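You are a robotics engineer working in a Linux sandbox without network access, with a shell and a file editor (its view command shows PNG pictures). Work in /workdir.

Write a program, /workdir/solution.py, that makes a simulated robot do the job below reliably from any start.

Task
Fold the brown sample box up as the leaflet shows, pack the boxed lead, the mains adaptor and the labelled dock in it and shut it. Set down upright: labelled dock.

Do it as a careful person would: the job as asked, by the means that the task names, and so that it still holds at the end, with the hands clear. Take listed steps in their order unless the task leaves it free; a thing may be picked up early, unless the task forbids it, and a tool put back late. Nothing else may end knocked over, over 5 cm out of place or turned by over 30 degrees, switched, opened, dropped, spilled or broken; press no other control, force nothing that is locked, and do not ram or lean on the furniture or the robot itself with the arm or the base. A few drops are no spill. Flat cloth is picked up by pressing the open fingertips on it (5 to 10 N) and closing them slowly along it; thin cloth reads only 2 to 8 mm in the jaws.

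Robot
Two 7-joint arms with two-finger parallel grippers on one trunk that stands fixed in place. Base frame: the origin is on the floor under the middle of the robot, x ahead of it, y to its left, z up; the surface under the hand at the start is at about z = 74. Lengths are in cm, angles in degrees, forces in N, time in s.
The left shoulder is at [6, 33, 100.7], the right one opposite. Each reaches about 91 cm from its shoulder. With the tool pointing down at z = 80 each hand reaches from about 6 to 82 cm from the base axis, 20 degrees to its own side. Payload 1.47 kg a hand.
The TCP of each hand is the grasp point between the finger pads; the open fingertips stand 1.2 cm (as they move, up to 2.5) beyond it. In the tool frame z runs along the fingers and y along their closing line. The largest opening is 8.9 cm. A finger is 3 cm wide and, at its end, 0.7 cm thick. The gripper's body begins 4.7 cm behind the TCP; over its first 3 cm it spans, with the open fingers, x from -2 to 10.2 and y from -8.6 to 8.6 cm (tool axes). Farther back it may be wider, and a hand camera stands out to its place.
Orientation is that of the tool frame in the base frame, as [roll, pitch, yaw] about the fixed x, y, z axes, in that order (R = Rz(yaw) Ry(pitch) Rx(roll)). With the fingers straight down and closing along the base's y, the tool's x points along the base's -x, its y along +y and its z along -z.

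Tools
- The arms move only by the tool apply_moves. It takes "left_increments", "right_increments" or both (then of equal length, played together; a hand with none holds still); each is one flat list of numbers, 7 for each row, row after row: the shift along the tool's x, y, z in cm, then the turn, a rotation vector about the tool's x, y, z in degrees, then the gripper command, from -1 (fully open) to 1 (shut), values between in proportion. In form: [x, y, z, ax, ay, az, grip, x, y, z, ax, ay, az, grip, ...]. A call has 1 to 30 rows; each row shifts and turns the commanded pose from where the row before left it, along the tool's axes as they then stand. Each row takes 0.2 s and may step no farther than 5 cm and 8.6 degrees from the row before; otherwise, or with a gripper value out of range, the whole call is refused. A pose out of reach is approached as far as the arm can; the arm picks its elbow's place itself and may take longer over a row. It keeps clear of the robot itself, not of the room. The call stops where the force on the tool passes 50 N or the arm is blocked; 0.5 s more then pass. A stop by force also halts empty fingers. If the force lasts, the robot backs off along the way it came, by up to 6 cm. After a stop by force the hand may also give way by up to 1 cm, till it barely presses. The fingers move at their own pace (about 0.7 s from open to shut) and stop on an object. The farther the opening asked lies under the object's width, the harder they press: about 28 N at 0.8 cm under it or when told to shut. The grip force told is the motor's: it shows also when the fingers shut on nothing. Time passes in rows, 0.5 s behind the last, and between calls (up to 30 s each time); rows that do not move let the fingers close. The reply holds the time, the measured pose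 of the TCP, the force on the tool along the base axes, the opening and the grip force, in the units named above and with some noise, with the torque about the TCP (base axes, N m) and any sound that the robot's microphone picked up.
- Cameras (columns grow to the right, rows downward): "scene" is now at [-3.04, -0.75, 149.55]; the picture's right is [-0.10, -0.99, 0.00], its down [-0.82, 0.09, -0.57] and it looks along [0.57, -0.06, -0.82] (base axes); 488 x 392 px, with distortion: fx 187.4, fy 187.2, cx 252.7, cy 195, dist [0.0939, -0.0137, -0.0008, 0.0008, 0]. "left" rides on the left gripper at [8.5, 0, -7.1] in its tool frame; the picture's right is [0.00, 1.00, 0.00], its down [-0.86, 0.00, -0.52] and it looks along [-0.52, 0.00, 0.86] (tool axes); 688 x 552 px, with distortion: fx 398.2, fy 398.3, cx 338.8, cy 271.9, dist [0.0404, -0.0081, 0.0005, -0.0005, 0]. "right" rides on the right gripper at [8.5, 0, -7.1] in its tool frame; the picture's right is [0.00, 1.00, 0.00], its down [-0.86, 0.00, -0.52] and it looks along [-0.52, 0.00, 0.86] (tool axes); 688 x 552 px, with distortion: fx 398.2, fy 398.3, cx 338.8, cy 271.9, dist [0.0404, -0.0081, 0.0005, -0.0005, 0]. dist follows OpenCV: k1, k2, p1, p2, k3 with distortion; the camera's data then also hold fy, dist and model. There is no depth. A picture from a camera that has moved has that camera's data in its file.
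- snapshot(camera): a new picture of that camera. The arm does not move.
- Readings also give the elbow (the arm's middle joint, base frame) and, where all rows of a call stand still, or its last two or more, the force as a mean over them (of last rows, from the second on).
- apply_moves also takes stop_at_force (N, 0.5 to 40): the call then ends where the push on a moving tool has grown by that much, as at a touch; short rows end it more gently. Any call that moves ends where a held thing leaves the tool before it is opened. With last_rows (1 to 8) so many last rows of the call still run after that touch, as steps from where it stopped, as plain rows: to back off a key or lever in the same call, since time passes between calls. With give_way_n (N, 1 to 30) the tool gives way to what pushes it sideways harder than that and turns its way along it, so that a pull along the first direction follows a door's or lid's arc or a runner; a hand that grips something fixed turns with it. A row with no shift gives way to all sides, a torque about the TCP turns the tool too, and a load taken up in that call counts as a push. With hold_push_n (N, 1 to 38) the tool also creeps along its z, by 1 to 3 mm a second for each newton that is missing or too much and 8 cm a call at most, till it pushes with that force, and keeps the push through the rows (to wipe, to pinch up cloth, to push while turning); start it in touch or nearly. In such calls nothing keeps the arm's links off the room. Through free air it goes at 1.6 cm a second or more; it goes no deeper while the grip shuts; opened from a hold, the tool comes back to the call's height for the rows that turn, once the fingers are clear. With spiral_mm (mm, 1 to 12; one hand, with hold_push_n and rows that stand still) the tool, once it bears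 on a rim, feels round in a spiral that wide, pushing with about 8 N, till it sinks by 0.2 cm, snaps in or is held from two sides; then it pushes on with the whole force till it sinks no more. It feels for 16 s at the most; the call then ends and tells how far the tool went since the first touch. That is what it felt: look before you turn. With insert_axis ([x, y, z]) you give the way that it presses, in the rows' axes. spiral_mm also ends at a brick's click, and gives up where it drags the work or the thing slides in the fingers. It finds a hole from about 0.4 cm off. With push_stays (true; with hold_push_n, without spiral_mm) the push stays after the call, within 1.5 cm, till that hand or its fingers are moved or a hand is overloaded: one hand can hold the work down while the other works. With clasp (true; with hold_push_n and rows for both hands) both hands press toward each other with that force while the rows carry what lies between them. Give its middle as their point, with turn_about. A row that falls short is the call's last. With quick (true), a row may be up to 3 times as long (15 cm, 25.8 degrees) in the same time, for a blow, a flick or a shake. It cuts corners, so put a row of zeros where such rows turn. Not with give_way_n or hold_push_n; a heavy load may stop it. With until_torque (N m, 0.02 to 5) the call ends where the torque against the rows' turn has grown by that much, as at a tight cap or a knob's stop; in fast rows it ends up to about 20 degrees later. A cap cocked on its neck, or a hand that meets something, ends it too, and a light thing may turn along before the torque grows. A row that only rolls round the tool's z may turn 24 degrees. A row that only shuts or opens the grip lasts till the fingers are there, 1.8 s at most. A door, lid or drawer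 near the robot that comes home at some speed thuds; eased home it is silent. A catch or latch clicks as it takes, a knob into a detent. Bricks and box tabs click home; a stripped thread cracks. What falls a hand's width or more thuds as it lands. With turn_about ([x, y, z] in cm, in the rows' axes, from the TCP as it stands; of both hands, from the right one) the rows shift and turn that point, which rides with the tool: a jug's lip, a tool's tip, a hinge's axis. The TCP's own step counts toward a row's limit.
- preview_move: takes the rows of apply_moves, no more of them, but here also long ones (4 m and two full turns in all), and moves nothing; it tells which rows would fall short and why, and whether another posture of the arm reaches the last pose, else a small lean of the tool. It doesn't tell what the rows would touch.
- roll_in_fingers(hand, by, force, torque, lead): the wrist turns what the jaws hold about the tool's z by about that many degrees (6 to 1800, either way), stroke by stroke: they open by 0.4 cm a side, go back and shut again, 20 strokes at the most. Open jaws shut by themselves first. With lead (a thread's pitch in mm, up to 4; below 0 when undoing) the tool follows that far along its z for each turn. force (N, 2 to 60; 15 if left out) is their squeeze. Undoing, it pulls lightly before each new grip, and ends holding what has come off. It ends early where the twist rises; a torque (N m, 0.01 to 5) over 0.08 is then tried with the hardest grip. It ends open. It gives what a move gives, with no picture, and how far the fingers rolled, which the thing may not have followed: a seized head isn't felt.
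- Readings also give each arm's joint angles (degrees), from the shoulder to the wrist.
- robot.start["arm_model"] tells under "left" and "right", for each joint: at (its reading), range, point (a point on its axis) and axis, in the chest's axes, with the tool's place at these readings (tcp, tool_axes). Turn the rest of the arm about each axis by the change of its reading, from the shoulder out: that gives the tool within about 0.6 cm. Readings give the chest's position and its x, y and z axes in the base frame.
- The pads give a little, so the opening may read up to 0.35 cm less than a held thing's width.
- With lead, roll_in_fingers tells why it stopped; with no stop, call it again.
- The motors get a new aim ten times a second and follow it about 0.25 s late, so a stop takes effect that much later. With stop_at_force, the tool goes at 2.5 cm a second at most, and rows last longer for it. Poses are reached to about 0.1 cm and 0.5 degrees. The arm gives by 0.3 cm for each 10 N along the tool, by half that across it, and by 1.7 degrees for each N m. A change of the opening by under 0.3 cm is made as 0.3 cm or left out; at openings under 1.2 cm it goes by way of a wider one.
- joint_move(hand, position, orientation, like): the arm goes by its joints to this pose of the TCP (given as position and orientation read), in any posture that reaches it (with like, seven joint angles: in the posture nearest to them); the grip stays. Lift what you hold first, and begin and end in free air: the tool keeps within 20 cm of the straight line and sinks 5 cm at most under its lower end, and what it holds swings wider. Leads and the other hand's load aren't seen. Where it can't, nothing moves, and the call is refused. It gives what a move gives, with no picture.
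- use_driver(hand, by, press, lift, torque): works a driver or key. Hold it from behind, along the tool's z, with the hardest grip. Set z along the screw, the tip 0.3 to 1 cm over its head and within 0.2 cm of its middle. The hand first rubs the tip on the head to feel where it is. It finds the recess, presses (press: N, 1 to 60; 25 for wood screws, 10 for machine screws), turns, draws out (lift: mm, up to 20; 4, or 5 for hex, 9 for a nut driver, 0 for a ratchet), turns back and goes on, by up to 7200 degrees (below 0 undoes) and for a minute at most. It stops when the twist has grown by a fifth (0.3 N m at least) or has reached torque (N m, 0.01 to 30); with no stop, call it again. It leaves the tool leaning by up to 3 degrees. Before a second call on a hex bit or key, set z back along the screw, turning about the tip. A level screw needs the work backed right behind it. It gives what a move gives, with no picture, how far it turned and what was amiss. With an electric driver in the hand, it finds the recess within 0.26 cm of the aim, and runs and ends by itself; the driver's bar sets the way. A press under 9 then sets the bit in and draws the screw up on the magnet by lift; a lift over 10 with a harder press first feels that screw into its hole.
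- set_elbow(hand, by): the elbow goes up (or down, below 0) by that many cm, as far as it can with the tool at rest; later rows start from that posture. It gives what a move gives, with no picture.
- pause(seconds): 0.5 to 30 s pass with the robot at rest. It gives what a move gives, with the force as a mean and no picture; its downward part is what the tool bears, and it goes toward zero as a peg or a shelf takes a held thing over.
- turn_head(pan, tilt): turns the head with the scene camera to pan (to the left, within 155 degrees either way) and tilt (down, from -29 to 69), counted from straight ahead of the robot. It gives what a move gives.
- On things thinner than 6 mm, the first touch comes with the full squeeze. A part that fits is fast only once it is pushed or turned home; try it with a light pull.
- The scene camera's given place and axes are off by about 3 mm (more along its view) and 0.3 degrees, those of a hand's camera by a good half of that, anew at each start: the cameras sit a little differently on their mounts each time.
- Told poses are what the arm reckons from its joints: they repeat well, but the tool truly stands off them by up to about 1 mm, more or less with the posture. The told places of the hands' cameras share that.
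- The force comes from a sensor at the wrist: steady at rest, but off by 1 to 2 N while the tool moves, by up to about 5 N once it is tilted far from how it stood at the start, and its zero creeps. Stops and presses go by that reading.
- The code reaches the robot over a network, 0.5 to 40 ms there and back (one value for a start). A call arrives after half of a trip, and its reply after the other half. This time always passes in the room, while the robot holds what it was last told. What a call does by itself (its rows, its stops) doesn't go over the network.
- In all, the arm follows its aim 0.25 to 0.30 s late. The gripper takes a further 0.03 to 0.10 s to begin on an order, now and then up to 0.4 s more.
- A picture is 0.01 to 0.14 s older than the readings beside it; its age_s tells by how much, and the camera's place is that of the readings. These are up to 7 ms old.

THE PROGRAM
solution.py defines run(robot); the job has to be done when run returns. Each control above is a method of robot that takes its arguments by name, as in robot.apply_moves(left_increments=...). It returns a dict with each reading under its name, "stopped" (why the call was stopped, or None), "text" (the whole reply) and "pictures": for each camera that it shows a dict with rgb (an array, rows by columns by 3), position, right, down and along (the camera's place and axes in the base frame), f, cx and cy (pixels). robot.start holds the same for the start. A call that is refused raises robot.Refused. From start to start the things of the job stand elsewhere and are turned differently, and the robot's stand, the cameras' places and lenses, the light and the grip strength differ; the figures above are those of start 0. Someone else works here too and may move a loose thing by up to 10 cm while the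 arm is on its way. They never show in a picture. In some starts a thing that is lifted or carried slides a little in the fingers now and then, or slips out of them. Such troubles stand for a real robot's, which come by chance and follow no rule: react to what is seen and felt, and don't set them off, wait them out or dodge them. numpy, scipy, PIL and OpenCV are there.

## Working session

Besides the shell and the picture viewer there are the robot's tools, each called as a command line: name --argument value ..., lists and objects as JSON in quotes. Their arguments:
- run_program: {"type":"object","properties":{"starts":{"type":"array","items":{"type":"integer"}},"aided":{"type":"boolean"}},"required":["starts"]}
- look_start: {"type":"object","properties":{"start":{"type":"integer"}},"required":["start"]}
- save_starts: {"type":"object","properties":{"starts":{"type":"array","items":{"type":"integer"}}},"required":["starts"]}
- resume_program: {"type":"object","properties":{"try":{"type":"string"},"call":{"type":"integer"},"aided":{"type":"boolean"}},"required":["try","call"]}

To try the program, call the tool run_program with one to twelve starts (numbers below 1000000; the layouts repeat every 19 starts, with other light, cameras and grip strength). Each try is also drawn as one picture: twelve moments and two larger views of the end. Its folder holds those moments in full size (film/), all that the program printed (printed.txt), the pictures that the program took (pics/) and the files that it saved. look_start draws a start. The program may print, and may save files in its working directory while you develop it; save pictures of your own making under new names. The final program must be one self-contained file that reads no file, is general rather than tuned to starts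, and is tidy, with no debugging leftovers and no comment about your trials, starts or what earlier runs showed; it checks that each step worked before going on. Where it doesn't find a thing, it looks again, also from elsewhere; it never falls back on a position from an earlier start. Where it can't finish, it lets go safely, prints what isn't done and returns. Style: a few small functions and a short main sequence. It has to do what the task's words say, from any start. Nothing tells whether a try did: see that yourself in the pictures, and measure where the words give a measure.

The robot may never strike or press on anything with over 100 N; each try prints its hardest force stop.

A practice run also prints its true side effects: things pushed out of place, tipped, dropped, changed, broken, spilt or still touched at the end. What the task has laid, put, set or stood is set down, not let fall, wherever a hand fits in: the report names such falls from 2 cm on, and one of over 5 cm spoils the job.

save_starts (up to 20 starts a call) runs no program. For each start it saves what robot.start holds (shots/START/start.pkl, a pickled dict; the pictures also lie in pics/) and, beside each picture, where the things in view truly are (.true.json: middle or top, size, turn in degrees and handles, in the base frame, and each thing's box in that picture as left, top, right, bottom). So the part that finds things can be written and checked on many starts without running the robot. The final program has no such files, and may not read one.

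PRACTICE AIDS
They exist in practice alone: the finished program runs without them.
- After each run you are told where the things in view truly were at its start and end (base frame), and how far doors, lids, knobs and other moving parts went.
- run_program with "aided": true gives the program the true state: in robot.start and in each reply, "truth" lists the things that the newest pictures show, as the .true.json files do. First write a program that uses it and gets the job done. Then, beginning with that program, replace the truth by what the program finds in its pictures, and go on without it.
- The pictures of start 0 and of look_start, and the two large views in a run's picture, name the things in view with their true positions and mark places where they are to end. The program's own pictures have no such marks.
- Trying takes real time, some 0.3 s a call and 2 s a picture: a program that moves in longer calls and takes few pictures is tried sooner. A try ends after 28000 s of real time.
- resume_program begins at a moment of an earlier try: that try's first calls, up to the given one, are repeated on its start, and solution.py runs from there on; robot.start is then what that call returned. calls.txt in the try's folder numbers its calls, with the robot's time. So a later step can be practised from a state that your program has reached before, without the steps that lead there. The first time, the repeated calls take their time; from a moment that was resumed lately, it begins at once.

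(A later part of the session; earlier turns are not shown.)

View /workdir/runs/087_start143/film.png

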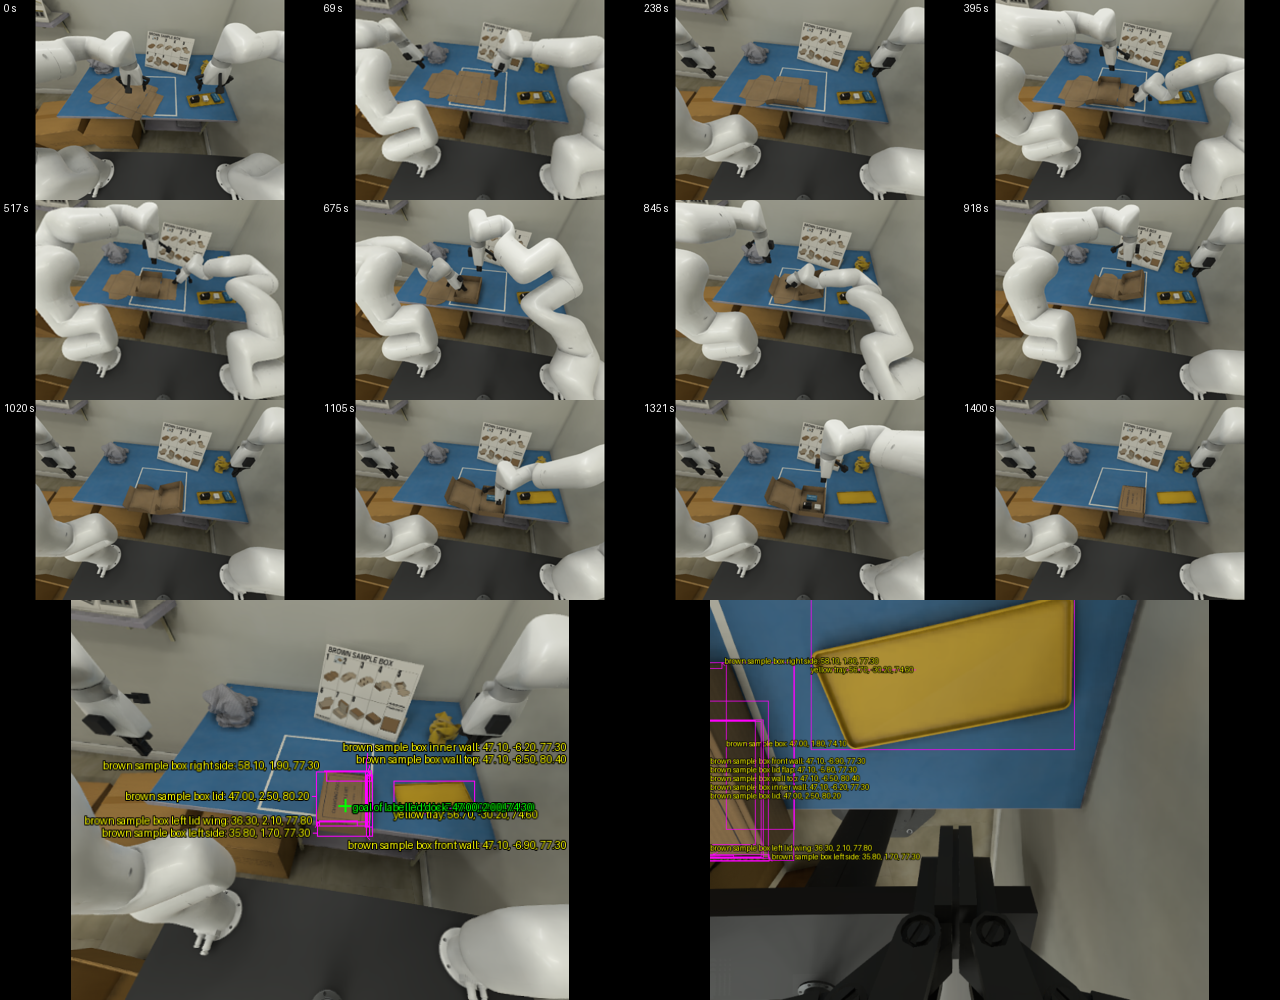

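View /workdir/runs/087_start142/film.png

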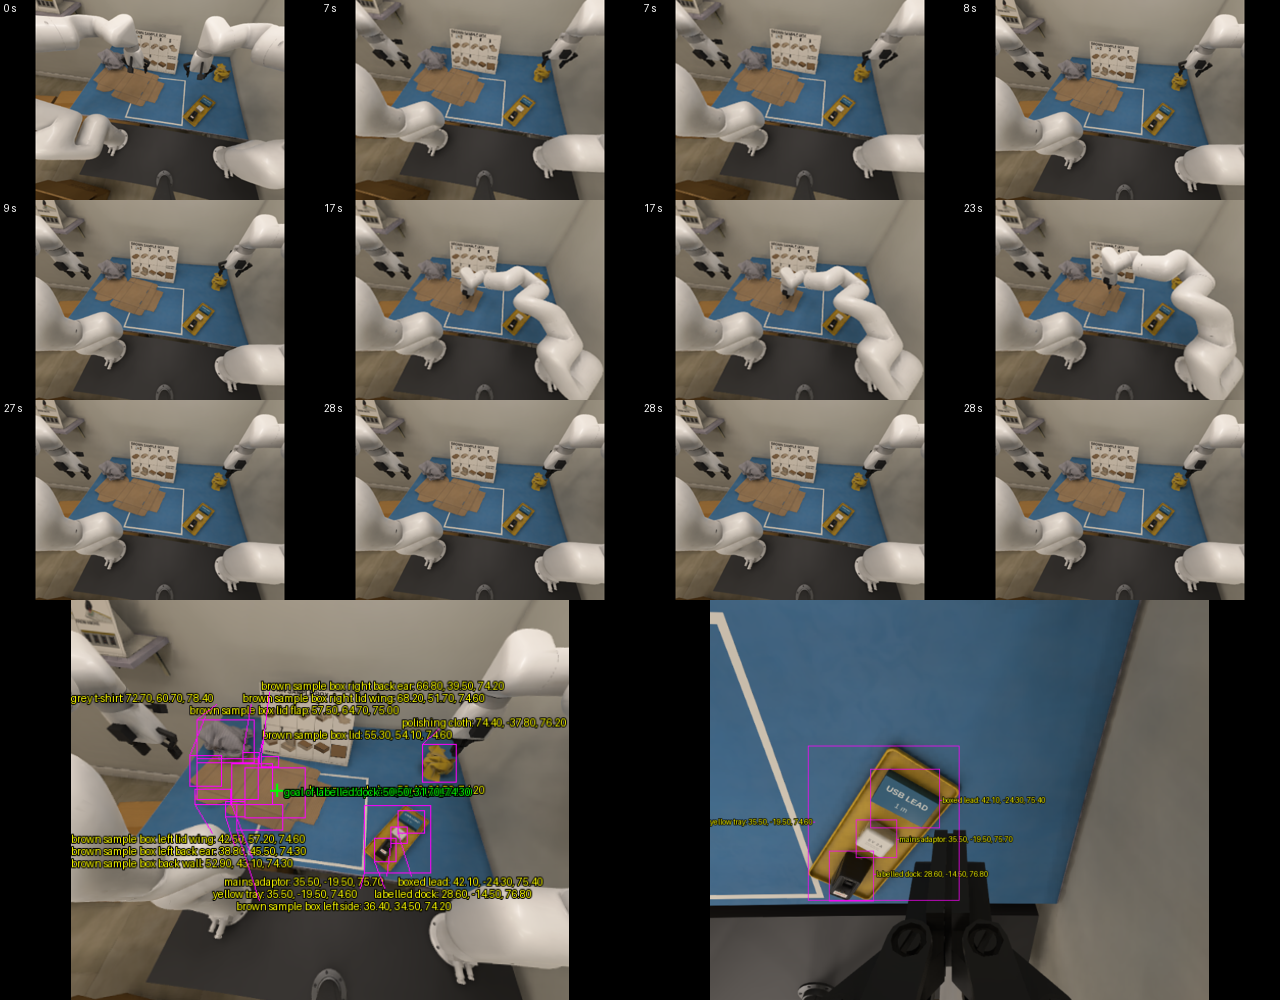

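run_program --starts '[152,153,154,155,156,157,158,159,160]'

```text
start 152: the program ran to its end; ended at 1118 s after 484 calls; force stops 0; side effects: none; picture: runs/088_start152/film.png
truly, at the start (base frame, cm): brown sample box middle [54.1, 20.8, 74.1], turned 145.0 degrees; boxed lead middle [50.1, -39.2, 75.4], turned 157.0 degrees; brown sample box inside top [54.0, 20.7, 74.3], turned 145.0 degrees; mains adaptor middle [53.5, -31.8, 75.7], turned 152.0 degrees; labelled dock middle [57.1, -24.1, 76.8], turned 159.0 degrees; brown sample box back wall middle [47.3, 11.2, 74.1], turned to -0.0 degrees (shut 90.0, open 0.0); brown sample box right back ear middle [35.9, 19.9, 74.1], turned to 0.0 degrees (shut 90.0, open 0.0); yellow tray middle [53.5, -31.8, 74.6], turned 155.0 degrees; brown sample box lid middle [40.8, 1.9, 74.1], turned to 0.0 degrees (shut 90.0, open 0.0); brown sample box right lid wing middle [29.8, 9.2, 74.1], turned to 0.0 degrees (shut 90.0, open 0.0); brown sample box right side middle [42.4, 29.1, 74.1], turned to 0.0 degrees (shut 90.0, open 0.0); brown sample box left back ear middle [59.3, 3.4, 74.1], turned to 0.0 degrees (shut 90.0, open 0.0); brown sample box left lid wing middle [51.3, -5.9, 74.1], turned to 0.0 degrees (shut 90.0, open 0.0); brown sample box left side middle [65.8, 12.6, 74.1], turned to 0.0 degrees (shut 90.0, open 0.0); brown sample box lid flap middle [34.5, -6.9, 74.1], turned to -0.0 degrees (shut 90.0, open 0.0); brown sample box front wall middle [60.9, 30.5, 74.1], turned to -0.0 degrees (shut 90.0, open 0.0)
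truly, at the end (base frame, cm): yellow tray middle [53.6, -31.8, 74.6], turned 155.0 degrees; brown sample box wall top middle [43.3, 28.9, 80.4], turned to 94.2 degrees (shut 90.0, open 0.0); brown sample box front wall middle [43.3, 29.3, 77.3], turned to 89.6 degrees (shut 90.0, open 0.0); brown sample box inner wall middle [43.3, 28.6, 77.3], turned to 86.2 degrees (shut 90.0, open 0.0); brown sample box lid flap middle [43.3, 28.1, 77.1], turned to 84.5 degrees (shut 90.0, open 0.0); polishing cloth middle [84.4, -42.8, 76.2], its own corners [[84.2, -40.4, 74.3], [74.8, -43.6, 74.1], [86.6, -39.5, 79.1], [95.9, -44.0, 74.1]], 19% lying open; brown sample box lid middle [43.3, 19.9, 80.1], turned to 94.2 degrees (shut 90.0, open 0.0)
truly, parts that move: brown sample box back wall turns from 90 (shut) to 0 (open) degrees: -0 at the start, -0.7 to 90.5 on the way, 88.1 at the end; brown sample box right back ear turns from 90 (shut) to 0 (open) degrees: 0 at the start, -40.5 to 145.6 on the way, 89.5 at the end; brown sample box lid turns from 90 (shut) to 0 (open) degrees: 0 at the start, -1.4 to 94.2 on the way, 94.2 at the end; brown sample box right lid wing turns from 90 (shut) to 0 (open) degrees: 0 at the start, 0 to 153.8 on the way, 90.2 at the end; brown sample box right side turns from 90 (shut) to 0 (open) degrees: 0 at the start, 0 to 150.1 on the way, 89.7 at the end; brown sample box left back ear turns from 90 (shut) to 0 (open) degrees: 0 at the start, -27.9 to 141.7 on the way, 89.5 at the end; brown sample box left lid wing turns from 90 (shut) to 0 (open) degrees: 0 at the start, 0 to 155.4 on the way, 90.8 at the end; brown sample box left side turns from 90 (shut) to 0 (open) degrees: 0 at the start, 0 to 147.1 on the way, 89.7 at the end
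The box is folded, packed and shut.

start 153: the program ran to its end; ended at 1093 s after 480 calls; force stops 0; side effects: none; picture: runs/088_start153/film.png
truly, at the start (base frame, cm): brown sample box middle [39.6, 22.0, 74.1], turned -161.0 degrees; boxed lead middle [55.9, -24.7, 75.4], turned -52.0 degrees; brown sample box inside top [39.6, 21.9, 74.3], turned -161.0 degrees; mains adaptor middle [49.2, -29.5, 75.7], turned -57.0 degrees; labelled dock middle [42.4, -34.5, 76.8], turned -50.0 degrees; yellow tray middle [49.2, -29.5, 74.6], turned -54.0 degrees; brown sample box lid flap middle [50.7, -10.1, 74.1], turned to -0.0 degrees (shut 90.0, open 0.0); brown sample box back wall middle [43.4, 10.8, 74.1], turned to -0.0 degrees (shut 90.0, open 0.0); brown sample box left side middle [53.1, 26.7, 74.1], turned to 0.0 degrees (shut 90.0, open 0.0); brown sample box right lid wing middle [34.8, -4.5, 74.1], turned to 0.0 degrees (shut 90.0, open 0.0); brown sample box left back ear middle [56.8, 16.1, 74.1], turned to 0.0 degrees (shut 90.0, open 0.0); brown sample box front wall middle [35.7, 33.2, 74.1], turned to -0.0 degrees (shut 90.0, open 0.0); brown sample box right side middle [26.0, 17.3, 74.1], turned to 0.0 degrees (shut 90.0, open 0.0); brown sample box right back ear middle [29.7, 6.7, 74.1], turned to 0.0 degrees (shut 90.0, open 0.0); brown sample box lid middle [47.1, 0.2, 74.1], turned to 0.0 degrees (shut 90.0, open 0.0); brown sample box wall top middle [34.5, 36.5, 74.1], turned to -0.0 degrees (shut 90.0, open 0.0)
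truly, at the end (base frame, cm): yellow tray middle [49.2, -29.5, 74.6], turned -54.0 degrees; brown sample box wall top middle [43.2, 29.4, 80.4], turned to 94.5 degrees (shut 90.0, open 0.0); brown sample box front wall middle [43.2, 29.8, 77.3], turned to 89.6 degrees (shut 90.0, open 0.0); polishing cloth middle [79.4, -42.8, 76.2], its own corners [[79.2, -40.5, 74.3], [69.8, -43.6, 74.1], [81.6, -39.5, 79.1], [90.9, -44.0, 74.1]], 19% lying open; brown sample box inner wall middle [43.2, 29.1, 77.3], turned to 85.7 degrees (shut 90.0, open 0.0); brown sample box lid flap middle [43.2, 28.6, 77.1], turned to 84.8 degrees (shut 90.0, open 0.0); brown sample box lid middle [43.1, 20.4, 80.1], turned to 94.1 degrees (shut 90.0, open 0.0); grey t-shirt middle [77.8, 56.6, 78.4], its own corners (two of the hem, then the upper outer ends) [[78.5, 47.3, 74.3], [75.9, 57.7, 74.2], [90.2, 48.6, 75.2], [71.8, 49.8, 74.1]], the middle of its top edge [80.9, 67.6, 74.4], 12% lying open
truly, parts that move: brown sample box lid flap turns from 90 (shut) to 0 (open) degrees: -0 at the start, -0 to 112.4 on the way, 84.8 at the end; brown sample box back wall turns from 90 (shut) to 0 (open) degrees: -0 at the start, -1.2 to 90.4 on the way, 88.1 at the end; brown sample box left side turns from 90 (shut) to 0 (open) degrees: 0 at the start, 0 to 147.1 on the way, 89.8 at the end; brown sample box right lid wing turns from 90 (shut) to 0 (open) degrees: 0 at the start, 0 to 153.4 on the way, 90 at the end; brown sample box left back ear turns from 90 (shut) to 0 (open) degrees: 0 at the start, -27.9 to 145.1 on the way, 89.5 at the end; brown sample box front wall turns from 90 (shut) to 0 (open) degrees: -0 at the start, -0.5 to 90.7 on the way, 89.6 at the end; brown sample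 box right side turns from 90 (shut) to 0 (open) degrees: 0 at the start, 0 to 151.6 on the way, 89.8 at the end; brown sample box right back ear turns from 90 (shut) to 0 (open) degrees: 0 at the start, -46.5 to 143 on the way, 89.5 at the end
The box is folded, packed and shut.

start 154: the program ran to its end; ended at 1090 s after 475 calls; force stops 0; side effects: none; picture: runs/088_start154/film.png
truly, at the start (base frame, cm): brown sample box middle [49.3, 22.7, 74.1], turned 144.0 degrees; boxed lead middle [60.9, -31.1, 75.4], turned -94.0 degrees; brown sample box inside top [49.1, 22.6, 74.3], turned 144.0 degrees; mains adaptor middle [52.8, -30.3, 75.7], turned -99.0 degrees; labelled dock middle [44.3, -29.4, 76.8], turned -92.0 degrees; brown sample box lid middle [35.5, 4.1, 74.1], turned to 0.0 degrees (shut 90.0, open 0.0); brown sample box back wall middle [42.2, 13.2, 74.1], turned to -0.0 degrees (shut 90.0, open 0.0); yellow tray middle [52.8, -30.3, 74.6], turned -96.0 degrees; brown sample box right lid wing middle [24.7, 11.6, 74.1], turned to 0.0 degrees (shut 90.0, open 0.0); brown sample box right back ear middle [31.1, 22.1, 74.1], turned to 0.0 degrees (shut 90.0, open 0.0); brown sample box left lid wing middle [45.9, -4.0, 74.1], turned to 0.0 degrees (shut 90.0, open 0.0); brown sample box lid flap middle [29.1, -4.6, 74.1], turned to -0.0 degrees (shut 90.0, open 0.0); brown sample box left back ear middle [54.1, 5.2, 74.1], turned to 0.0 degrees (shut 90.0, open 0.0); brown sample box right side middle [37.7, 31.2, 74.1], turned to 0.0 degrees (shut 90.0, open 0.0); brown sample box left side middle [60.8, 14.2, 74.1], turned to 0.0 degrees (shut 90.0, open 0.0); brown sample box front wall middle [56.3, 32.2,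 74.1], turned to -0.0 degrees (shut 90.0, open 0.0)
truly, at the end (base frame, cm): yellow tray middle [52.8, -30.3, 74.6], turned -96.0 degrees; brown sample box wall top middle [43.2, 29.2, 80.4], turned to 94.9 degrees (shut 90.0, open 0.0); brown sample box front wall middle [43.2, 29.5, 77.3], turned to 89.6 degrees (shut 90.0, open 0.0); polishing cloth middle [79.4, -42.8, 76.2], its own corners [[79.2, -40.4, 74.3], [69.8, -43.6, 74.1], [81.6, -39.5, 79.1], [90.9, -44.0, 74.1]], 19% lying open; brown sample box inner wall middle [43.2, 28.9, 77.3], turned to 85.5 degrees (shut 90.0, open 0.0); brown sample box lid flap middle [43.2, 28.4, 77.1], turned to 84.5 degrees (shut 90.0, open 0.0); brown sample box lid middle [43.1, 20.1, 80.1], turned to 94.2 degrees (shut 90.0, open 0.0); grey t-shirt middle [77.7, 56.7, 78.4], its own corners (two of the hem, then the upper outer ends) [[78.5, 47.3, 74.3], [75.9, 57.7, 74.2], [90.2, 48.6, 75.2], [71.8, 49.9, 74.1]], the middle of its top edge [80.9, 67.6, 74.4], 12% lying open
truly, parts that move: brown sample box lid turns from 90 (shut) to 0 (open) degrees: 0 at the start, -1.4 to 94.2 on the way, 94.2 at the end; brown sample box back wall turns from 90 (shut) to 0 (open) degrees: -0 at the start, -0.2 to 90.4 on the way, 88.1 at the end; brown sample box right lid wing turns from 90 (shut) to 0 (open) degrees: 0 at the start, 0 to 154.1 on the way, 90.5 at the end; brown sample box right back ear turns from 90 (shut) to 0 (open) degrees: 0 at the start, -42 to 144.3 on the way, 89.5 at the end; brown sample box left lid wing turns from 90 (shut) to 0 (open) degrees: 0 at the start, 0 to 156.3 on the way, 91.3 at the end; brown sample box lid flap turns from 90 (shut) to 0 (open) degrees: -0 at the start, -0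 to 110.6 on the way, 84.5 at the end; brown sample box left back ear turns from 90 (shut) to 0 (open) degrees: 0 at the start, -27.9 to 142 on the way, 89.5 at the end; brown sample box right side turns from 90 (shut) to 0 (open) degrees: 0 at the start, 0 to 150.5 on the way, 89.8 at the end
The box is folded, packed and shut.

start 155: the program ran to its end; ended at 1123 s after 481 calls; force stops 0; side effects: none; picture: runs/088_start155/film.png
truly, at the start (base frame, cm): brown sample box middle [47.6, 16.8, 74.1], turned -151.0 degrees; boxed lead middle [41.6, -42.3, 75.4], turned 121.0 degrees; brown sample box inside top [47.7, 16.6, 74.3], turned -151.0 degrees; mains adaptor middle [48.8, -38.3, 75.7], turned 116.0 degrees; labelled dock middle [56.3, -34.3, 76.8], turned 123.0 degrees; brown sample box right side middle [35.0, 9.9, 74.1], turned to 0.0 degrees (shut 90.0, open 0.0); brown sample box back wall middle [53.3, 6.4, 74.1], turned to -0.0 degrees (shut 90.0, open 0.0); brown sample box right back ear middle [40.5, 0.0, 74.1], turned to 0.0 degrees (shut 90.0, open 0.0); yellow tray middle [48.8, -38.3, 74.6], turned 119.0 degrees; brown sample box front wall middle [41.8, 27.1, 74.1], turned to -0.0 degrees (shut 90.0, open 0.0); brown sample box right front ear middle [29.6, 19.7, 74.1], turned to -0.0 degrees (shut 90.0, open 0.0); brown sample box wall top middle [40.2, 30.2, 74.1], turned to -0.0 degrees (shut 90.0, open 0.0); brown sample box left side middle [60.1, 23.7, 74.1], turned to 0.0 degrees (shut 90.0, open 0.0); brown sample box lid middle [58.8, -3.4, 74.1], turned to 0.0 degrees (shut 90.0, open 0.0); brown sample box left back ear middle [65.5, 13.9, 74.1], turned to 0.0 degrees (shut 90.0, open 0.0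); brown sample box right lid wing middle [47.5, -10.1, 74.1], turned to 0.0 degrees (shut 90.0, open 0.0)
truly, at the end (base frame, cm): yellow tray middle [48.8, -38.3, 74.6], turned 119.0 degrees; brown sample box wall top middle [43.2, 29.0, 80.4], turned to 94.5 degrees (shut 90.0, open 0.0); brown sample box front wall middle [43.2, 29.4, 77.3], turned to 89.6 degrees (shut 90.0, open 0.0); brown sample box inner wall middle [43.2, 28.7, 77.3], turned to 85.8 degrees (shut 90.0, open 0.0); brown sample box lid flap middle [43.2, 28.3, 77.2], turned to 85.0 degrees (shut 90.0, open 0.0); polishing cloth middle [84.4, -47.8, 76.2], its own corners [[84.2, -45.5, 74.3], [74.8, -48.6, 74.1], [86.6, -44.5, 79.1], [95.9, -49.1, 74.1]], 19% lying open; brown sample box lid middle [43.1, 20.0, 80.2], turned to 93.8 degrees (shut 90.0, open 0.0)
truly, parts that move: brown sample box right side turns from 90 (shut) to 0 (open) degrees: 0 at the start, 0 to 153.8 on the way, 89.8 at the end; brown sample box back wall turns from 90 (shut) to 0 (open) degrees: -0 at the start, -5.7 to 90.5 on the way, 88.1 at the end; brown sample box right back ear turns from 90 (shut) to 0 (open) degrees: 0 at the start, -54.3 to 141.4 on the way, 89.5 at the end; brown sample box front wall turns from 90 (shut) to 0 (open) degrees: -0 at the start, -0 to 90.4 on the way, 89.6 at the end; brown sample box right front ear turns from 90 (shut) to 0 (open) degrees: -0 at the start, -54.3 to 144.3 on the way, 89.6 at the end; brown sample box wall top turns from 90 (shut) to 0 (open) degrees: -0 at the start, -0 to 98.2 on the way, 94.5 at the end; brown sample box left side turns from 90 (shut) to 0 (open) degrees: 0 at the start, 0 to 147 on the way, 89.8 at the end; brown sample box lid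 turns from 90 (shut) to 0 (open) degrees: 0 at the start, -1.6 to 93.8 on the way, 93.8 at the end
The box is folded, packed and shut.

start 156: the program ran to its end; ended at 1134 s after 490 calls; force stops 0; side effects: none; picture: runs/088_start156/film.png
truly, at the start (base frame, cm): brown sample box middle [47.7, 21.6, 74.1], turned -176.0 degrees; boxed lead middle [46.5, -40.1, 75.4], turned -144.0 degrees; brown sample box inside top [47.7, 21.5, 74.3], turned -176.0 degrees; mains adaptor middle [41.9, -33.3, 75.7], turned -149.0 degrees; labelled dock middle [37.1, -26.3, 76.8], turned -142.0 degrees; brown sample box back wall middle [48.5, 9.8, 74.1], turned to -0.0 degrees (shut 90.0, open 0.0); yellow tray middle [41.9, -33.3, 74.6], turned -146.0 degrees; brown sample box lid middle [49.3, -1.4, 74.1], turned to 0.0 degrees (shut 90.0, open 0.0); brown sample box left back ear middle [62.8, 11.4, 74.1], turned to 0.0 degrees (shut 90.0, open 0.0); brown sample box left lid wing middle [62.5, -0.9, 74.1], turned to 0.0 degrees (shut 90.0, open 0.0); brown sample box right back ear middle [34.2, 9.4, 74.1], turned to 0.0 degrees (shut 90.0, open 0.0); brown sample box right lid wing middle [36.2, -2.8, 74.1], turned to 0.0 degrees (shut 90.0, open 0.0); brown sample box left side middle [62.0, 22.6, 74.1], turned to 0.0 degrees (shut 90.0, open 0.0); box leaflet middle [77.3, 12.2, 87.3], turned -90.0 degrees; brown sample box lid flap middle [50.1, -12.3, 74.1], turned to -0.0 degrees (shut 90.0, open 0.0); brown sample box right side middle [33.4, 20.6, 74.1], turned to 0.0 degrees (shut 90.0, open 0.0)
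truly, at the end (base frame, cm): yellow tray middle [41.9, -33.3, 74.6], turned -146.0 degrees; polishing cloth middle [74.4, -42.8, 76.2], its own corners [[74.2, -40.4, 74.3], [64.8, -43.6, 74.1], [76.6, -39.5, 79.1], [85.9, -44.0, 74.1]], 19% lying open; brown sample box wall top middle [43.4, 28.9, 80.4], turned to 94.6 degrees (shut 90.0, open 0.0); brown sample box front wall middle [43.4, 29.3, 77.3], turned to 89.6 degrees (shut 90.0, open 0.0); brown sample box inner wall middle [43.4, 28.6, 77.3], turned to 85.7 degrees (shut 90.0, open 0.0); brown sample box lid flap middle [43.4, 28.2, 77.1], turned to 84.6 degrees (shut 90.0, open 0.0); grey t-shirt middle [72.7, 56.7, 78.4], its own corners (two of the hem, then the upper outer ends) [[73.5, 47.3, 74.3], [70.9, 57.7, 74.2], [85.2, 48.6, 75.2], [66.8, 49.9, 74.1]], the middle of its top edge [75.9, 67.6, 74.4], 12% lying open; brown sample box lid middle [43.3, 19.9, 80.1], turned to 94.2 degrees (shut 90.0, open 0.0)
truly, parts that move: brown sample box back wall turns from 90 (shut) to 0 (open) degrees: -0 at the start, -5.1 to 90.5 on the way, 88.1 at the end; brown sample box lid turns from 90 (shut) to 0 (open) degrees: 0 at the start, -1.4 to 94.2 on the way, 94.2 at the end; brown sample box left back ear turns from 90 (shut) to 0 (open) degrees: 0 at the start, -28.8 to 141.2 on the way, 89.4 at the end; brown sample box left lid wing turns from 90 (shut) to 0 (open) degrees: 0 at the start, 0 to 154.8 on the way, 90.7 at the end; brown sample box right back ear turns from 90 (shut) to 0 (open) degrees: 0 at the start, -36 to 143.7 on the way, 89.5 at the end; brown sample box right lid wing turns from 90 (shut) to 0 (open) degrees: 0 at the start, 0 to 153.7 on the way, 90.1 at the end; brown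 sample box left side turns from 90 (shut) to 0 (open) degrees: 0 at the start, 0 to 147.4 on the way, 89.8 at the end; brown sample box lid flap turns from 90 (shut) to 0 (open) degrees: -0 at the start, -0 to 109.1 on the way, 84.6 at the end
The box is folded, packed and shut.

start 157: the program ran to its end; ended at 1211 s after 523 calls; force stops 0; side effects: none; picture: runs/088_start157/film.png
truly, at the start (base frame, cm): brown sample box middle [42.7, 27.2, 74.1], turned 170.0 degrees; boxed lead middle [48.0, -22.6, 75.4], turned -30.0 degrees; brown sample box inside top [42.7, 27.1, 74.3], turned 170.0 degrees; mains adaptor middle [43.7, -29.6, 75.7], turned -35.0 degrees; labelled dock middle [39.2, -36.8, 76.8], turned -28.0 degrees; brown sample box back wall middle [40.8, 15.6, 74.1], turned to -0.0 degrees (shut 90.0, open 0.0); yellow tray middle [43.7, -29.6, 74.6], turned -32.0 degrees; brown sample box left back ear middle [55.0, 13.8, 74.1], turned to 0.0 degrees (shut 90.0, open 0.0); brown sample box lid middle [38.9, 4.4, 74.1], turned to 0.0 degrees (shut 90.0, open 0.0); brown sample box lid flap middle [37.1, -6.3, 74.1], turned to -0.0 degrees (shut 90.0, open 0.0); brown sample box left side middle [56.9, 24.9, 74.1], turned to 0.0 degrees (shut 90.0, open 0.0); brown sample box right back ear middle [26.8, 18.5, 74.1], turned to 0.0 degrees (shut 90.0, open 0.0); brown sample box right side middle [28.6, 29.6, 74.1], turned to 0.0 degrees (shut 90.0, open 0.0); brown sample box left lid wing middle [51.8, 1.9, 74.1], turned to 0.0 degrees (shut 90.0, open 0.0); brown sample box right lid wing middle [25.9, 6.2, 74.1], turned to 0.0 degrees (shut 90.0, open 0.0); brown sample box front wall middle [44.7, 38.9, 74.1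], turned to -0.0 degrees (shut 90.0, open 0.0)
truly, at the end (base frame, cm): yellow tray middle [43.7, -29.5, 74.6], turned -32.0 degrees; polishing cloth middle [74.4, -37.8, 76.2], its own corners [[74.2, -35.5, 74.3], [64.8, -38.6, 74.1], [76.6, -34.5, 79.1], [85.9, -39.0, 74.1]], 19% lying open; brown sample box wall top middle [43.4, 29.4, 80.4], turned to 94.9 degrees (shut 90.0, open 0.0); brown sample box front wall middle [43.4, 29.7, 77.3], turned to 89.6 degrees (shut 90.0, open 0.0); brown sample box inner wall middle [43.4, 29.1, 77.3], turned to 85.5 degrees (shut 90.0, open 0.0); brown sample box lid flap middle [43.3, 28.6, 77.2], turned to 85.1 degrees (shut 90.0, open 0.0); grey t-shirt middle [72.8, 61.6, 78.4], its own corners (two of the hem, then the upper outer ends) [[73.5, 52.3, 74.3], [70.9, 62.7, 74.2], [85.2, 53.6, 75.2], [66.8, 54.8, 74.1]], the middle of its top edge [75.9, 72.6, 74.4], 12% lying open; brown sample box lid middle [43.1, 20.3, 80.2], turned to 93.6 degrees (shut 90.0, open 0.0); brown sample box right side middle [32.0, 21.4, 77.3], turned to 89.8 degrees (shut 90.0, open 0.0); brown sample box right lid wing middle [32.5, 21.0, 77.7], turned to 91.1 degrees (shut 90.0, open 0.0)
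truly, parts that move: brown sample box back wall turns from 90 (shut) to 0 (open) degrees: -0 at the start, -5.9 to 90.5 on the way, 88.1 at the end; brown sample box left back ear turns from 90 (shut) to 0 (open) degrees: 0 at the start, -27.9 to 144.9 on the way, 89.5 at the end; brown sample box lid turns from 90 (shut) to 0 (open) degrees: 0 at the start, -1.3 to 93.6 on the way, 93.6 at the end; brown sample box lid flap turns from 90 (shut) to 0 (open) degrees: -0 at the start, -0 to 115.9 on the way, 85.1 at the end; brown sample box left side turns from 90 (shut) to 0 (open) degrees: 0 at the start, 0 to 147.1 on the way, 89.8 at the end; brown sample box right back ear turns from 90 (shut) to 0 (open) degrees: 0 at the start, -52.7 to 142.8 on the way, 89.5 at the end; brown sample box right side turns from 90 (shut) to 0 (open) degrees: 0 at the start, 0 to 153.4 on the way, 89.8 at the end; brown sample box left lid wing turns from 90 (shut) to 0 (open) degrees: 0 at the start, 0 to 155.4 on the way, 91.3 at the end
The box is folded, packed and shut.

start 158: the program ran to its end; ended at 29 s after 15 calls; force stops 0; side effects: none; picture: runs/088_start158/film.png
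truly, at the start (base frame, cm): brown sample box middle [48.8, 29.3, 74.2], turned -31.0 degrees; boxed lead middle [55.9, -33.7, 75.4], turned -156.0 degrees; brown sample box inside top [48.9, 29.4, 74.3], turned -31.0 degrees; mains adaptor middle [52.8, -26.1, 75.7], turned -161.0 degrees; labelled dock middle [49.5, -18.2, 76.8], turned -154.0 degrees; brown sample box front wall middle [42.7, 19.2, 74.2], turned to 0.0 degrees (shut 90.0, open 0.0); brown sample box wall top middle [40.8, 16.2, 74.2], turned to -0.0 degrees (shut 90.0, open 0.0); brown sample box inner wall middle [39.1, 13.3, 74.2], turned to -0.0 degrees (shut 90.0, open 0.0); brown sample box right front ear middle [55.2, 12.2, 74.2], turned to 0.0 degrees (shut 90.0, open 0.0); brown sample box left front ear middle [30.8, 27.1, 74.2], turned to 0.0 degrees (shut 90.0, open 0.0); yellow tray middle [52.8, -26.1, 74.6], turned -158.0 degrees; brown sample box right side middle [61.0, 21.8, 74.2], turned to -0.0 degrees (shut 90.0, open 0.0); brown sample box left side middle [36.6, 36.7, 74.2], turned to 0.0 degrees (shut 90.0, open 0.0); brown sample box back wall middle [55.0, 39.4, 74.2], turned to 0.6 degrees (shut 90.0, open 0.0); brown sample box right back ear middle [66.9, 31.4, 74.2], turned to 0.0 degrees (shut 90.0, open 0.0); brown sample box left back ear middle [42.5, 46.3, 74.2], turned to 0.0 degrees (shut 90.0, open 0.0)
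truly, at the end (base frame, cm): brown sample box middle [47.6, 27.3, 74.2], turned -31.0 degrees; boxed lead middle [55.9, -33.7, 75.4], turned -156.0 degrees; brown sample box inside top [47.7, 27.5, 74.3], turned -31.0 degrees; mains adaptor middle [52.8, -26.1, 75.7], turned -161.0 degrees; labelled dock middle [49.5, -18.2, 76.8], turned -154.0 degrees; yellow tray middle [52.8, -26.1, 74.6], turned -158.0 degrees; brown sample box left lid wing middle [48.5, 54.2, 74.5], turned to -0.0 degrees (shut 90.0, open 0.0); brown sample box left back ear middle [41.2, 44.4, 74.2], turned to 0.0 degrees (shut 90.0, open 0.0); polishing cloth middle [74.4, -37.8, 76.2], its own corners [[74.2, -35.4, 74.3], [64.8, -38.6, 74.1], [76.6, -34.5, 79.1], [85.9, -39.0, 74.1]], 19% lying open; brown sample box lid middle [59.6, 47.1, 74.4], turned to 0.8 degrees (shut 90.0, open 0.0); brown sample box left side middle [35.3, 34.8, 74.2], turned to 0.0 degrees (shut 90.0, open 0.0); brown sample box lid flap middle [65.2, 56.4, 74.7], turned to -1.0 degrees (shut 90.0, open 0.0); brown sample box back wall middle [53.7, 37.4, 74.2], turned to 0.7 degrees (shut 90.0, open 0.0); grey t-shirt middle [72.3, 61.0, 78.3], its own corners (two of the hem, then the upper outer ends) [[72.2, 50.5, 74.4], [70.8, 62.3, 74.2], [85.5, 53.8, 75.2], [65.9, 53.2, 74.1]], the middle of its top edge [75.8, 72.7, 74.4], 13% lying open; brown sample box left front ear middle [29.5, 25.1, 74.2], turned to 0.1 degrees (shut 90.0, open 0.0); brown sample box right lid wing middle [71.0, 40.6, 74.5], turned to -0.0 degrees (shut 90.0, open 0.0)
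truly, parts that move: brown sample box front wall turns from 90 (shut) to 0 (open) degrees: 0 at the start, 0 to 0 on the way, -0 at the end; brown sample box wall top turns from 90 (shut) to 0 (open) degrees: -0 at the start, -0 to 0.1 on the way, 0.1 at the end; brown sample box inner wall turns from 90 (shut) to 0 (open) degrees: -0 at the start, -0 to -0 on the way, -0 at the end; brown sample box right front ear turns from 90 (shut) to 0 (open) degrees: 0 at the start, 0 to 0.1 on the way, 0.1 at the end; brown sample box left front ear turns from 90 (shut) to 0 (open) degrees: 0 at the start, 0 to 0.1 on the way, 0.1 at the end; brown sample box right side turns from 90 (shut) to 0 (open) degrees: -0 at the start, -0 to -0 on the way, 0 at the end; brown sample box left side turns from 90 (shut) to 0 (open) degrees: 0 at the start, 0 to 0 on the way, 0 at the end; brown sample box back wall turns from 90 (shut) to 0 (open) degrees: 0.6 at the start, 0.6 to 0.7 on the way, 0.7 at the end
Not done: finding the blank, folding the sides, folding the ears, folding the front wall, folding the back wall, bending the flap and the wings, packing, shutting the lid (a cloth is caught on the card and does not slide off it).

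start 159: the program ran to its end; ended at 1087 s after 483 calls; force stops 0; side effects: none; picture: runs/088_start159/film.png
truly, at the start (base frame, cm): brown sample box middle [53.4, 25.0, 74.1], turned 178.0 degrees; boxed lead middle [59.9, -33.1, 75.4], turned -141.0 degrees; brown sample box inside top [53.4, 24.8, 74.3], turned 178.0 degrees; mains adaptor middle [55.0, -26.6, 75.7], turned -146.0 degrees; labelled dock middle [49.9, -19.7, 76.8], turned -139.0 degrees; brown sample box right back ear middle [38.8, 14.1, 74.1], turned to 0.0 degrees (shut 90.0, open 0.0); brown sample box back wall middle [53.1, 13.2, 74.1], turned to -0.0 degrees (shut 90.0, open 0.0); brown sample box right lid wing middle [39.7, 1.9, 74.1], turned to 0.0 degrees (shut 90.0, open 0.0); brown sample box right side middle [39.1, 25.4, 74.1], turned to 0.0 degrees (shut 90.0, open 0.0); brown sample box lid middle [52.8, 1.9, 74.1], turned to 0.0 degrees (shut 90.0, open 0.0); brown sample box left back ear middle [67.4, 13.4, 74.1], turned to 0.0 degrees (shut 90.0, open 0.0); yellow tray middle [55.0, -26.6, 74.6], turned -143.0 degrees; brown sample box lid flap middle [52.5, -8.9, 74.1], turned to -0.0 degrees (shut 90.0, open 0.0); brown sample box right front ear middle [39.5, 36.7, 74.1], turned to -0.0 degrees (shut 90.0, open 0.0); brown sample box left lid wing middle [65.9, 1.1, 74.1], turned to 0.0 degrees (shut 90.0, open 0.0); brown sample box front wall middle [53.8, 36.8, 74.1], turned to -0.0 degrees (shut 90.0, open 0.0)
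truly, at the end (base frame, cm): yellow tray middle [55.0, -26.6, 74.6], turned -143.0 degrees; brown sample box wall top middle [43.4, 29.4, 80.4], turned to 94.2 degrees (shut 90.0, open 0.0); brown sample box front wall middle [43.4, 29.7, 77.3], turned to 89.6 degrees (shut 90.0, open 0.0); brown sample box inner wall middle [43.4, 29.1, 77.3], turned to 86.2 degrees (shut 90.0, open 0.0); brown sample box lid flap middle [43.4, 28.6, 77.2], turned to 85.0 degrees (shut 90.0, open 0.0); polishing cloth middle [84.4, -37.8, 76.2], its own corners [[84.2, -35.4, 74.3], [74.8, -38.6, 74.1], [86.6, -34.5, 79.1], [95.9, -39.0, 74.1]], 19% lying open; brown sample box lid middle [43.4, 20.3, 80.2], turned to 93.8 degrees (shut 90.0, open 0.0)
truly, parts that move: brown sample box right back ear turns from 90 (shut) to 0 (open) degrees: 0 at the start, -44.2 to 143.4 on the way, 89.5 at the end; brown sample box back wall turns from 90 (shut) to 0 (open) degrees: -0 at the start, -4.5 to 90.5 on the way, 88.1 at the end; brown sample box right lid wing turns from 90 (shut) to 0 (open) degrees: 0 at the start, 0 to 154.7 on the way, 90.8 at the end; brown sample box right side turns from 90 (shut) to 0 (open) degrees: 0 at the start, 0 to 151 on the way, 89.7 at the end; brown sample box lid turns from 90 (shut) to 0 (open) degrees: 0 at the start, -1.4 to 93.8 on the way, 93.8 at the end; brown sample box left back ear turns from 90 (shut) to 0 (open) degrees: 0 at the start, -29.7 to 143.1 on the way, 89.5 at the end; brown sample box lid flap turns from 90 (shut) to 0 (open) degrees: -0 at the start, -0 to 112.5 on the way, 85 at the end; brown sample box right front ear turns from 90 (shut) to 0 (open) degrees: -0 at the start, -44.3 to 143.2 on the way, 89.6 at the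 end
The box is folded, packed and shut.

start 160: the program ran to its end; ended at 1240 s after 539 calls; force stops 0; side effects: none; picture: runs/088_start160/film.png
truly, at the start (base frame, cm): brown sample box middle [35.4, 20.0, 74.1], turned 179.0 degrees; boxed lead middle [29.3, -26.8, 75.4], turned 2.0 degrees; brown sample box inside top [35.4, 19.8, 74.3], turned 179.0 degrees; mains adaptor middle [29.3, -35.0, 75.7], turned -3.0 degrees; labelled dock middle [29.3, -43.5, 76.8], turned 4.0 degrees; yellow tray middle [29.3, -35.0, 74.6], turned 0.0 degrees; brown sample box lid flap middle [34.5, -14.0, 74.1], turned to -0.0 degrees (shut 90.0, open 0.0); brown sample box back wall middle [35.1, 8.2, 74.1], turned to -0.0 degrees (shut 90.0, open 0.0); brown sample box left back ear middle [49.4, 8.4, 74.1], turned to 0.0 degrees (shut 90.0, open 0.0); brown sample box lid middle [34.8, -3.1, 74.1], turned to 0.0 degrees (shut 90.0, open 0.0); brown sample box left lid wing middle [47.9, -3.9, 74.1], turned to 0.0 degrees (shut 90.0, open 0.0); brown sample box left side middle [49.7, 19.6, 74.1], turned to 0.0 degrees (shut 90.0, open 0.0); brown sample box right back ear middle [20.8, 9.1, 74.1], turned to 0.0 degrees (shut 90.0, open 0.0); brown sample box right lid wing middle [21.6, -3.2, 74.1], turned to 0.0 degrees (shut 90.0, open 0.0); brown sample box right side middle [21.1, 20.4, 74.1], turned to -0.0 degrees (shut 90.0, open 0.0); polishing cloth middle [74.4, -42.8, 76.2], its own corners [[74.2, -40.4, 74.3], [64.8, -43.6, 74.1], [76.6, -39.5, 79.1], [85.9, -44.0, 74.1]], 19% lying open
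truly, at the end (base frame, cm): polishing cloth middle [74.4, -42.8, 76.2], its own corners [[74.2, -40.4, 74.3], [64.8, -43.6, 74.1], [76.6, -39.5, 79.1], [85.9, -44.0, 74.1]], 19% lying open; brown sample box wall top middle [43.3, 29.4, 80.4], turned to 94.6 degrees (shut 90.0, open 0.0); yellow tray middle [29.3, -35.0, 74.6], turned 0.0 degrees; brown sample box front wall middle [43.3, 29.7, 77.3], turned to 89.6 degrees (shut 90.0, open 0.0); brown sample box inner wall middle [43.3, 29.0, 77.3], turned to 85.6 degrees (shut 90.0, open 0.0); brown sample box lid flap middle [43.3, 28.6, 77.1], turned to 84.6 degrees (shut 90.0, open 0.0); grey t-shirt middle [72.7, 56.7, 78.4], its own corners (two of the hem, then the upper outer ends) [[73.5, 47.3, 74.3], [70.9, 57.7, 74.2], [85.2, 48.6, 75.2], [66.8, 49.9, 74.1]], the middle of its top edge [75.9, 67.6, 74.4], 12% lying open; box leaflet middle [81.4, -4.2, 87.3], turned -73.0 degrees; brown sample box lid middle [43.3, 20.3, 80.1], turned to 94.2 degrees (shut 90.0, open 0.0)
truly, parts that move: brown sample box lid flap turns from 90 (shut) to 0 (open) degrees: -0 at the start, -0 to 112.4 on the way, 84.6 at the end; brown sample box back wall turns from 90 (shut) to 0 (open) degrees: -0 at the start, -5.8 to 90.4 on the way, 88.1 at the end; brown sample box left back ear turns from 90 (shut) to 0 (open) degrees: 0 at the start, -27.9 to 145.5 on the way, 89.5 at the end; brown sample box lid turns from 90 (shut) to 0 (open) degrees: 0 at the start, -1.3 to 94.2 on the way, 94.2 at the end; brown sample box left lid wing turns from 90 (shut) to 0 (open) degrees: 0 at the start, 0 to 155.1 on the way, 91.1 at the end; brown sample box left side turns from 90 (shut) to 0 (open) degrees: 0 at the start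, 0 to 147 on the way, 89.8 at the end; brown sample box right back ear turns from 90 (shut) to 0 (open) degrees: 0 at the start, -45.2 to 144.1 on the way, 89.5 at the end; brown sample box right lid wing turns from 90 (shut) to 0 (open) degrees: 0 at the start, 0 to 153 on the way, 89.9 at the end
The box is folded, packed and shut.
```

```bash
cd /workdir && ls && ls runs/088_start152 runs/088_start152/film && ls runs/088_start152/pics | tail -30 && tail -40 runs/088_start152/calls.txt | cut -c1-150
```

```text
cases.pkl
cl.sh
ct.py
dev.py
devlib.py
dry.py
e1.py
ed.py
exp.py
extra_drop.py.txt
extra_probe.py.txt
extra_shirt.py.txt
extra_tuck.py.txt
final_077.py
final_087.py
it1.py
it10.py
it2.py
it3.py
it4.py
it5.py
it6.py
it7.py
it8.py
it9.py
k1.py
k2.py
k3.py
k4.py
k5.py
k6.py
k7.py
kin.py
kt.py
lb.py
lb.txt
lb2.py
lb_after.txt
lb_before.txt
lg.sh
lib.py
mk.py
mk.sh
mon.py
off134.py
old_solution_040.py
ops.py
pics
rf.py
rl.sh
runs
shots
sl.sh
solution.py
sp.py
src
src_067
src_073
src_077
src_087
st134.pkl
start0
sub.py
summ.py
t1.py
t2.py
t3.py
t4.py
t5.py
t6.py
t7.py
t8.py
t9.py
v.png
vt.py
runs/088_start152:
calls.txt
film
film.png
pics
printed.txt
solution.py

runs/088_start152/film:
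00_0s.png
01_54s.png
02_149s.png
03_263s.png
04_389s.png
05_546s.png
06_656s.png
07_822s.png
08_882s.png
09_936s.png
10_1094s.png
11_1118s.png
453_right.json
453_right.png
458_right.json
458_right.png
460_right.json
460_right.png
466_scene.json
466_scene.png
471_right.json
471_right.png
476_right.json
476_right.png
478_right.json
478_right.png
484_scene.json
484_scene.png
489_right.json
489_right.png
493_left.json
493_left.png
494_scene.json
494_scene.png
516_left.json
516_left.png
517_scene.json
517_scene.png
523_left.json
523_left.png
524_scene.json
524_scene.png
445 1022.9 s apply_moves
446 1026.5 s apply_moves
447 1028.0 s apply_moves
448 1030.0 s apply_moves
449 1030.0 s snapshot
450 1032.0 s apply_moves
451 1034.4 s joint_move
452 1038.5 s apply_moves
453 1038.5 s snapshot
454 1038.8 s snapshot
455 1043.2 s apply_moves
456 1045.5 s apply_moves
457 1048.3 s apply_moves
458 1049.9 s apply_moves
459 1056.4 s apply_moves
460 1057.4 s apply_moves
461 1064.0 s apply_moves
462 1065.9 s apply_moves
463 1068.5 s apply_moves
464 1075.0 s apply_moves
465 1078.0 s apply_moves
466 1080.4 s apply_moves
467 1083.7 s apply_moves
468 1087.5 s apply_moves
469 1089.2 s apply_moves
470 1090.2 s apply_moves
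471 1091.7 s apply_moves
472 1093.6 s joint_move
473 1095.2 s apply_moves
474 1097.0 s apply_moves
475 1097.0 s snapshot
476 1097.3 s snapshot
477 1101.6 s apply_moves
478 1105.0 s apply_moves
479 1108.7 s apply_moves
480 1110.3 s apply_moves
481 1113.7 s apply_moves
482 1113.7 s snapshot
483 1114.0 s snapshot
484 1117.7 s joint_move
```

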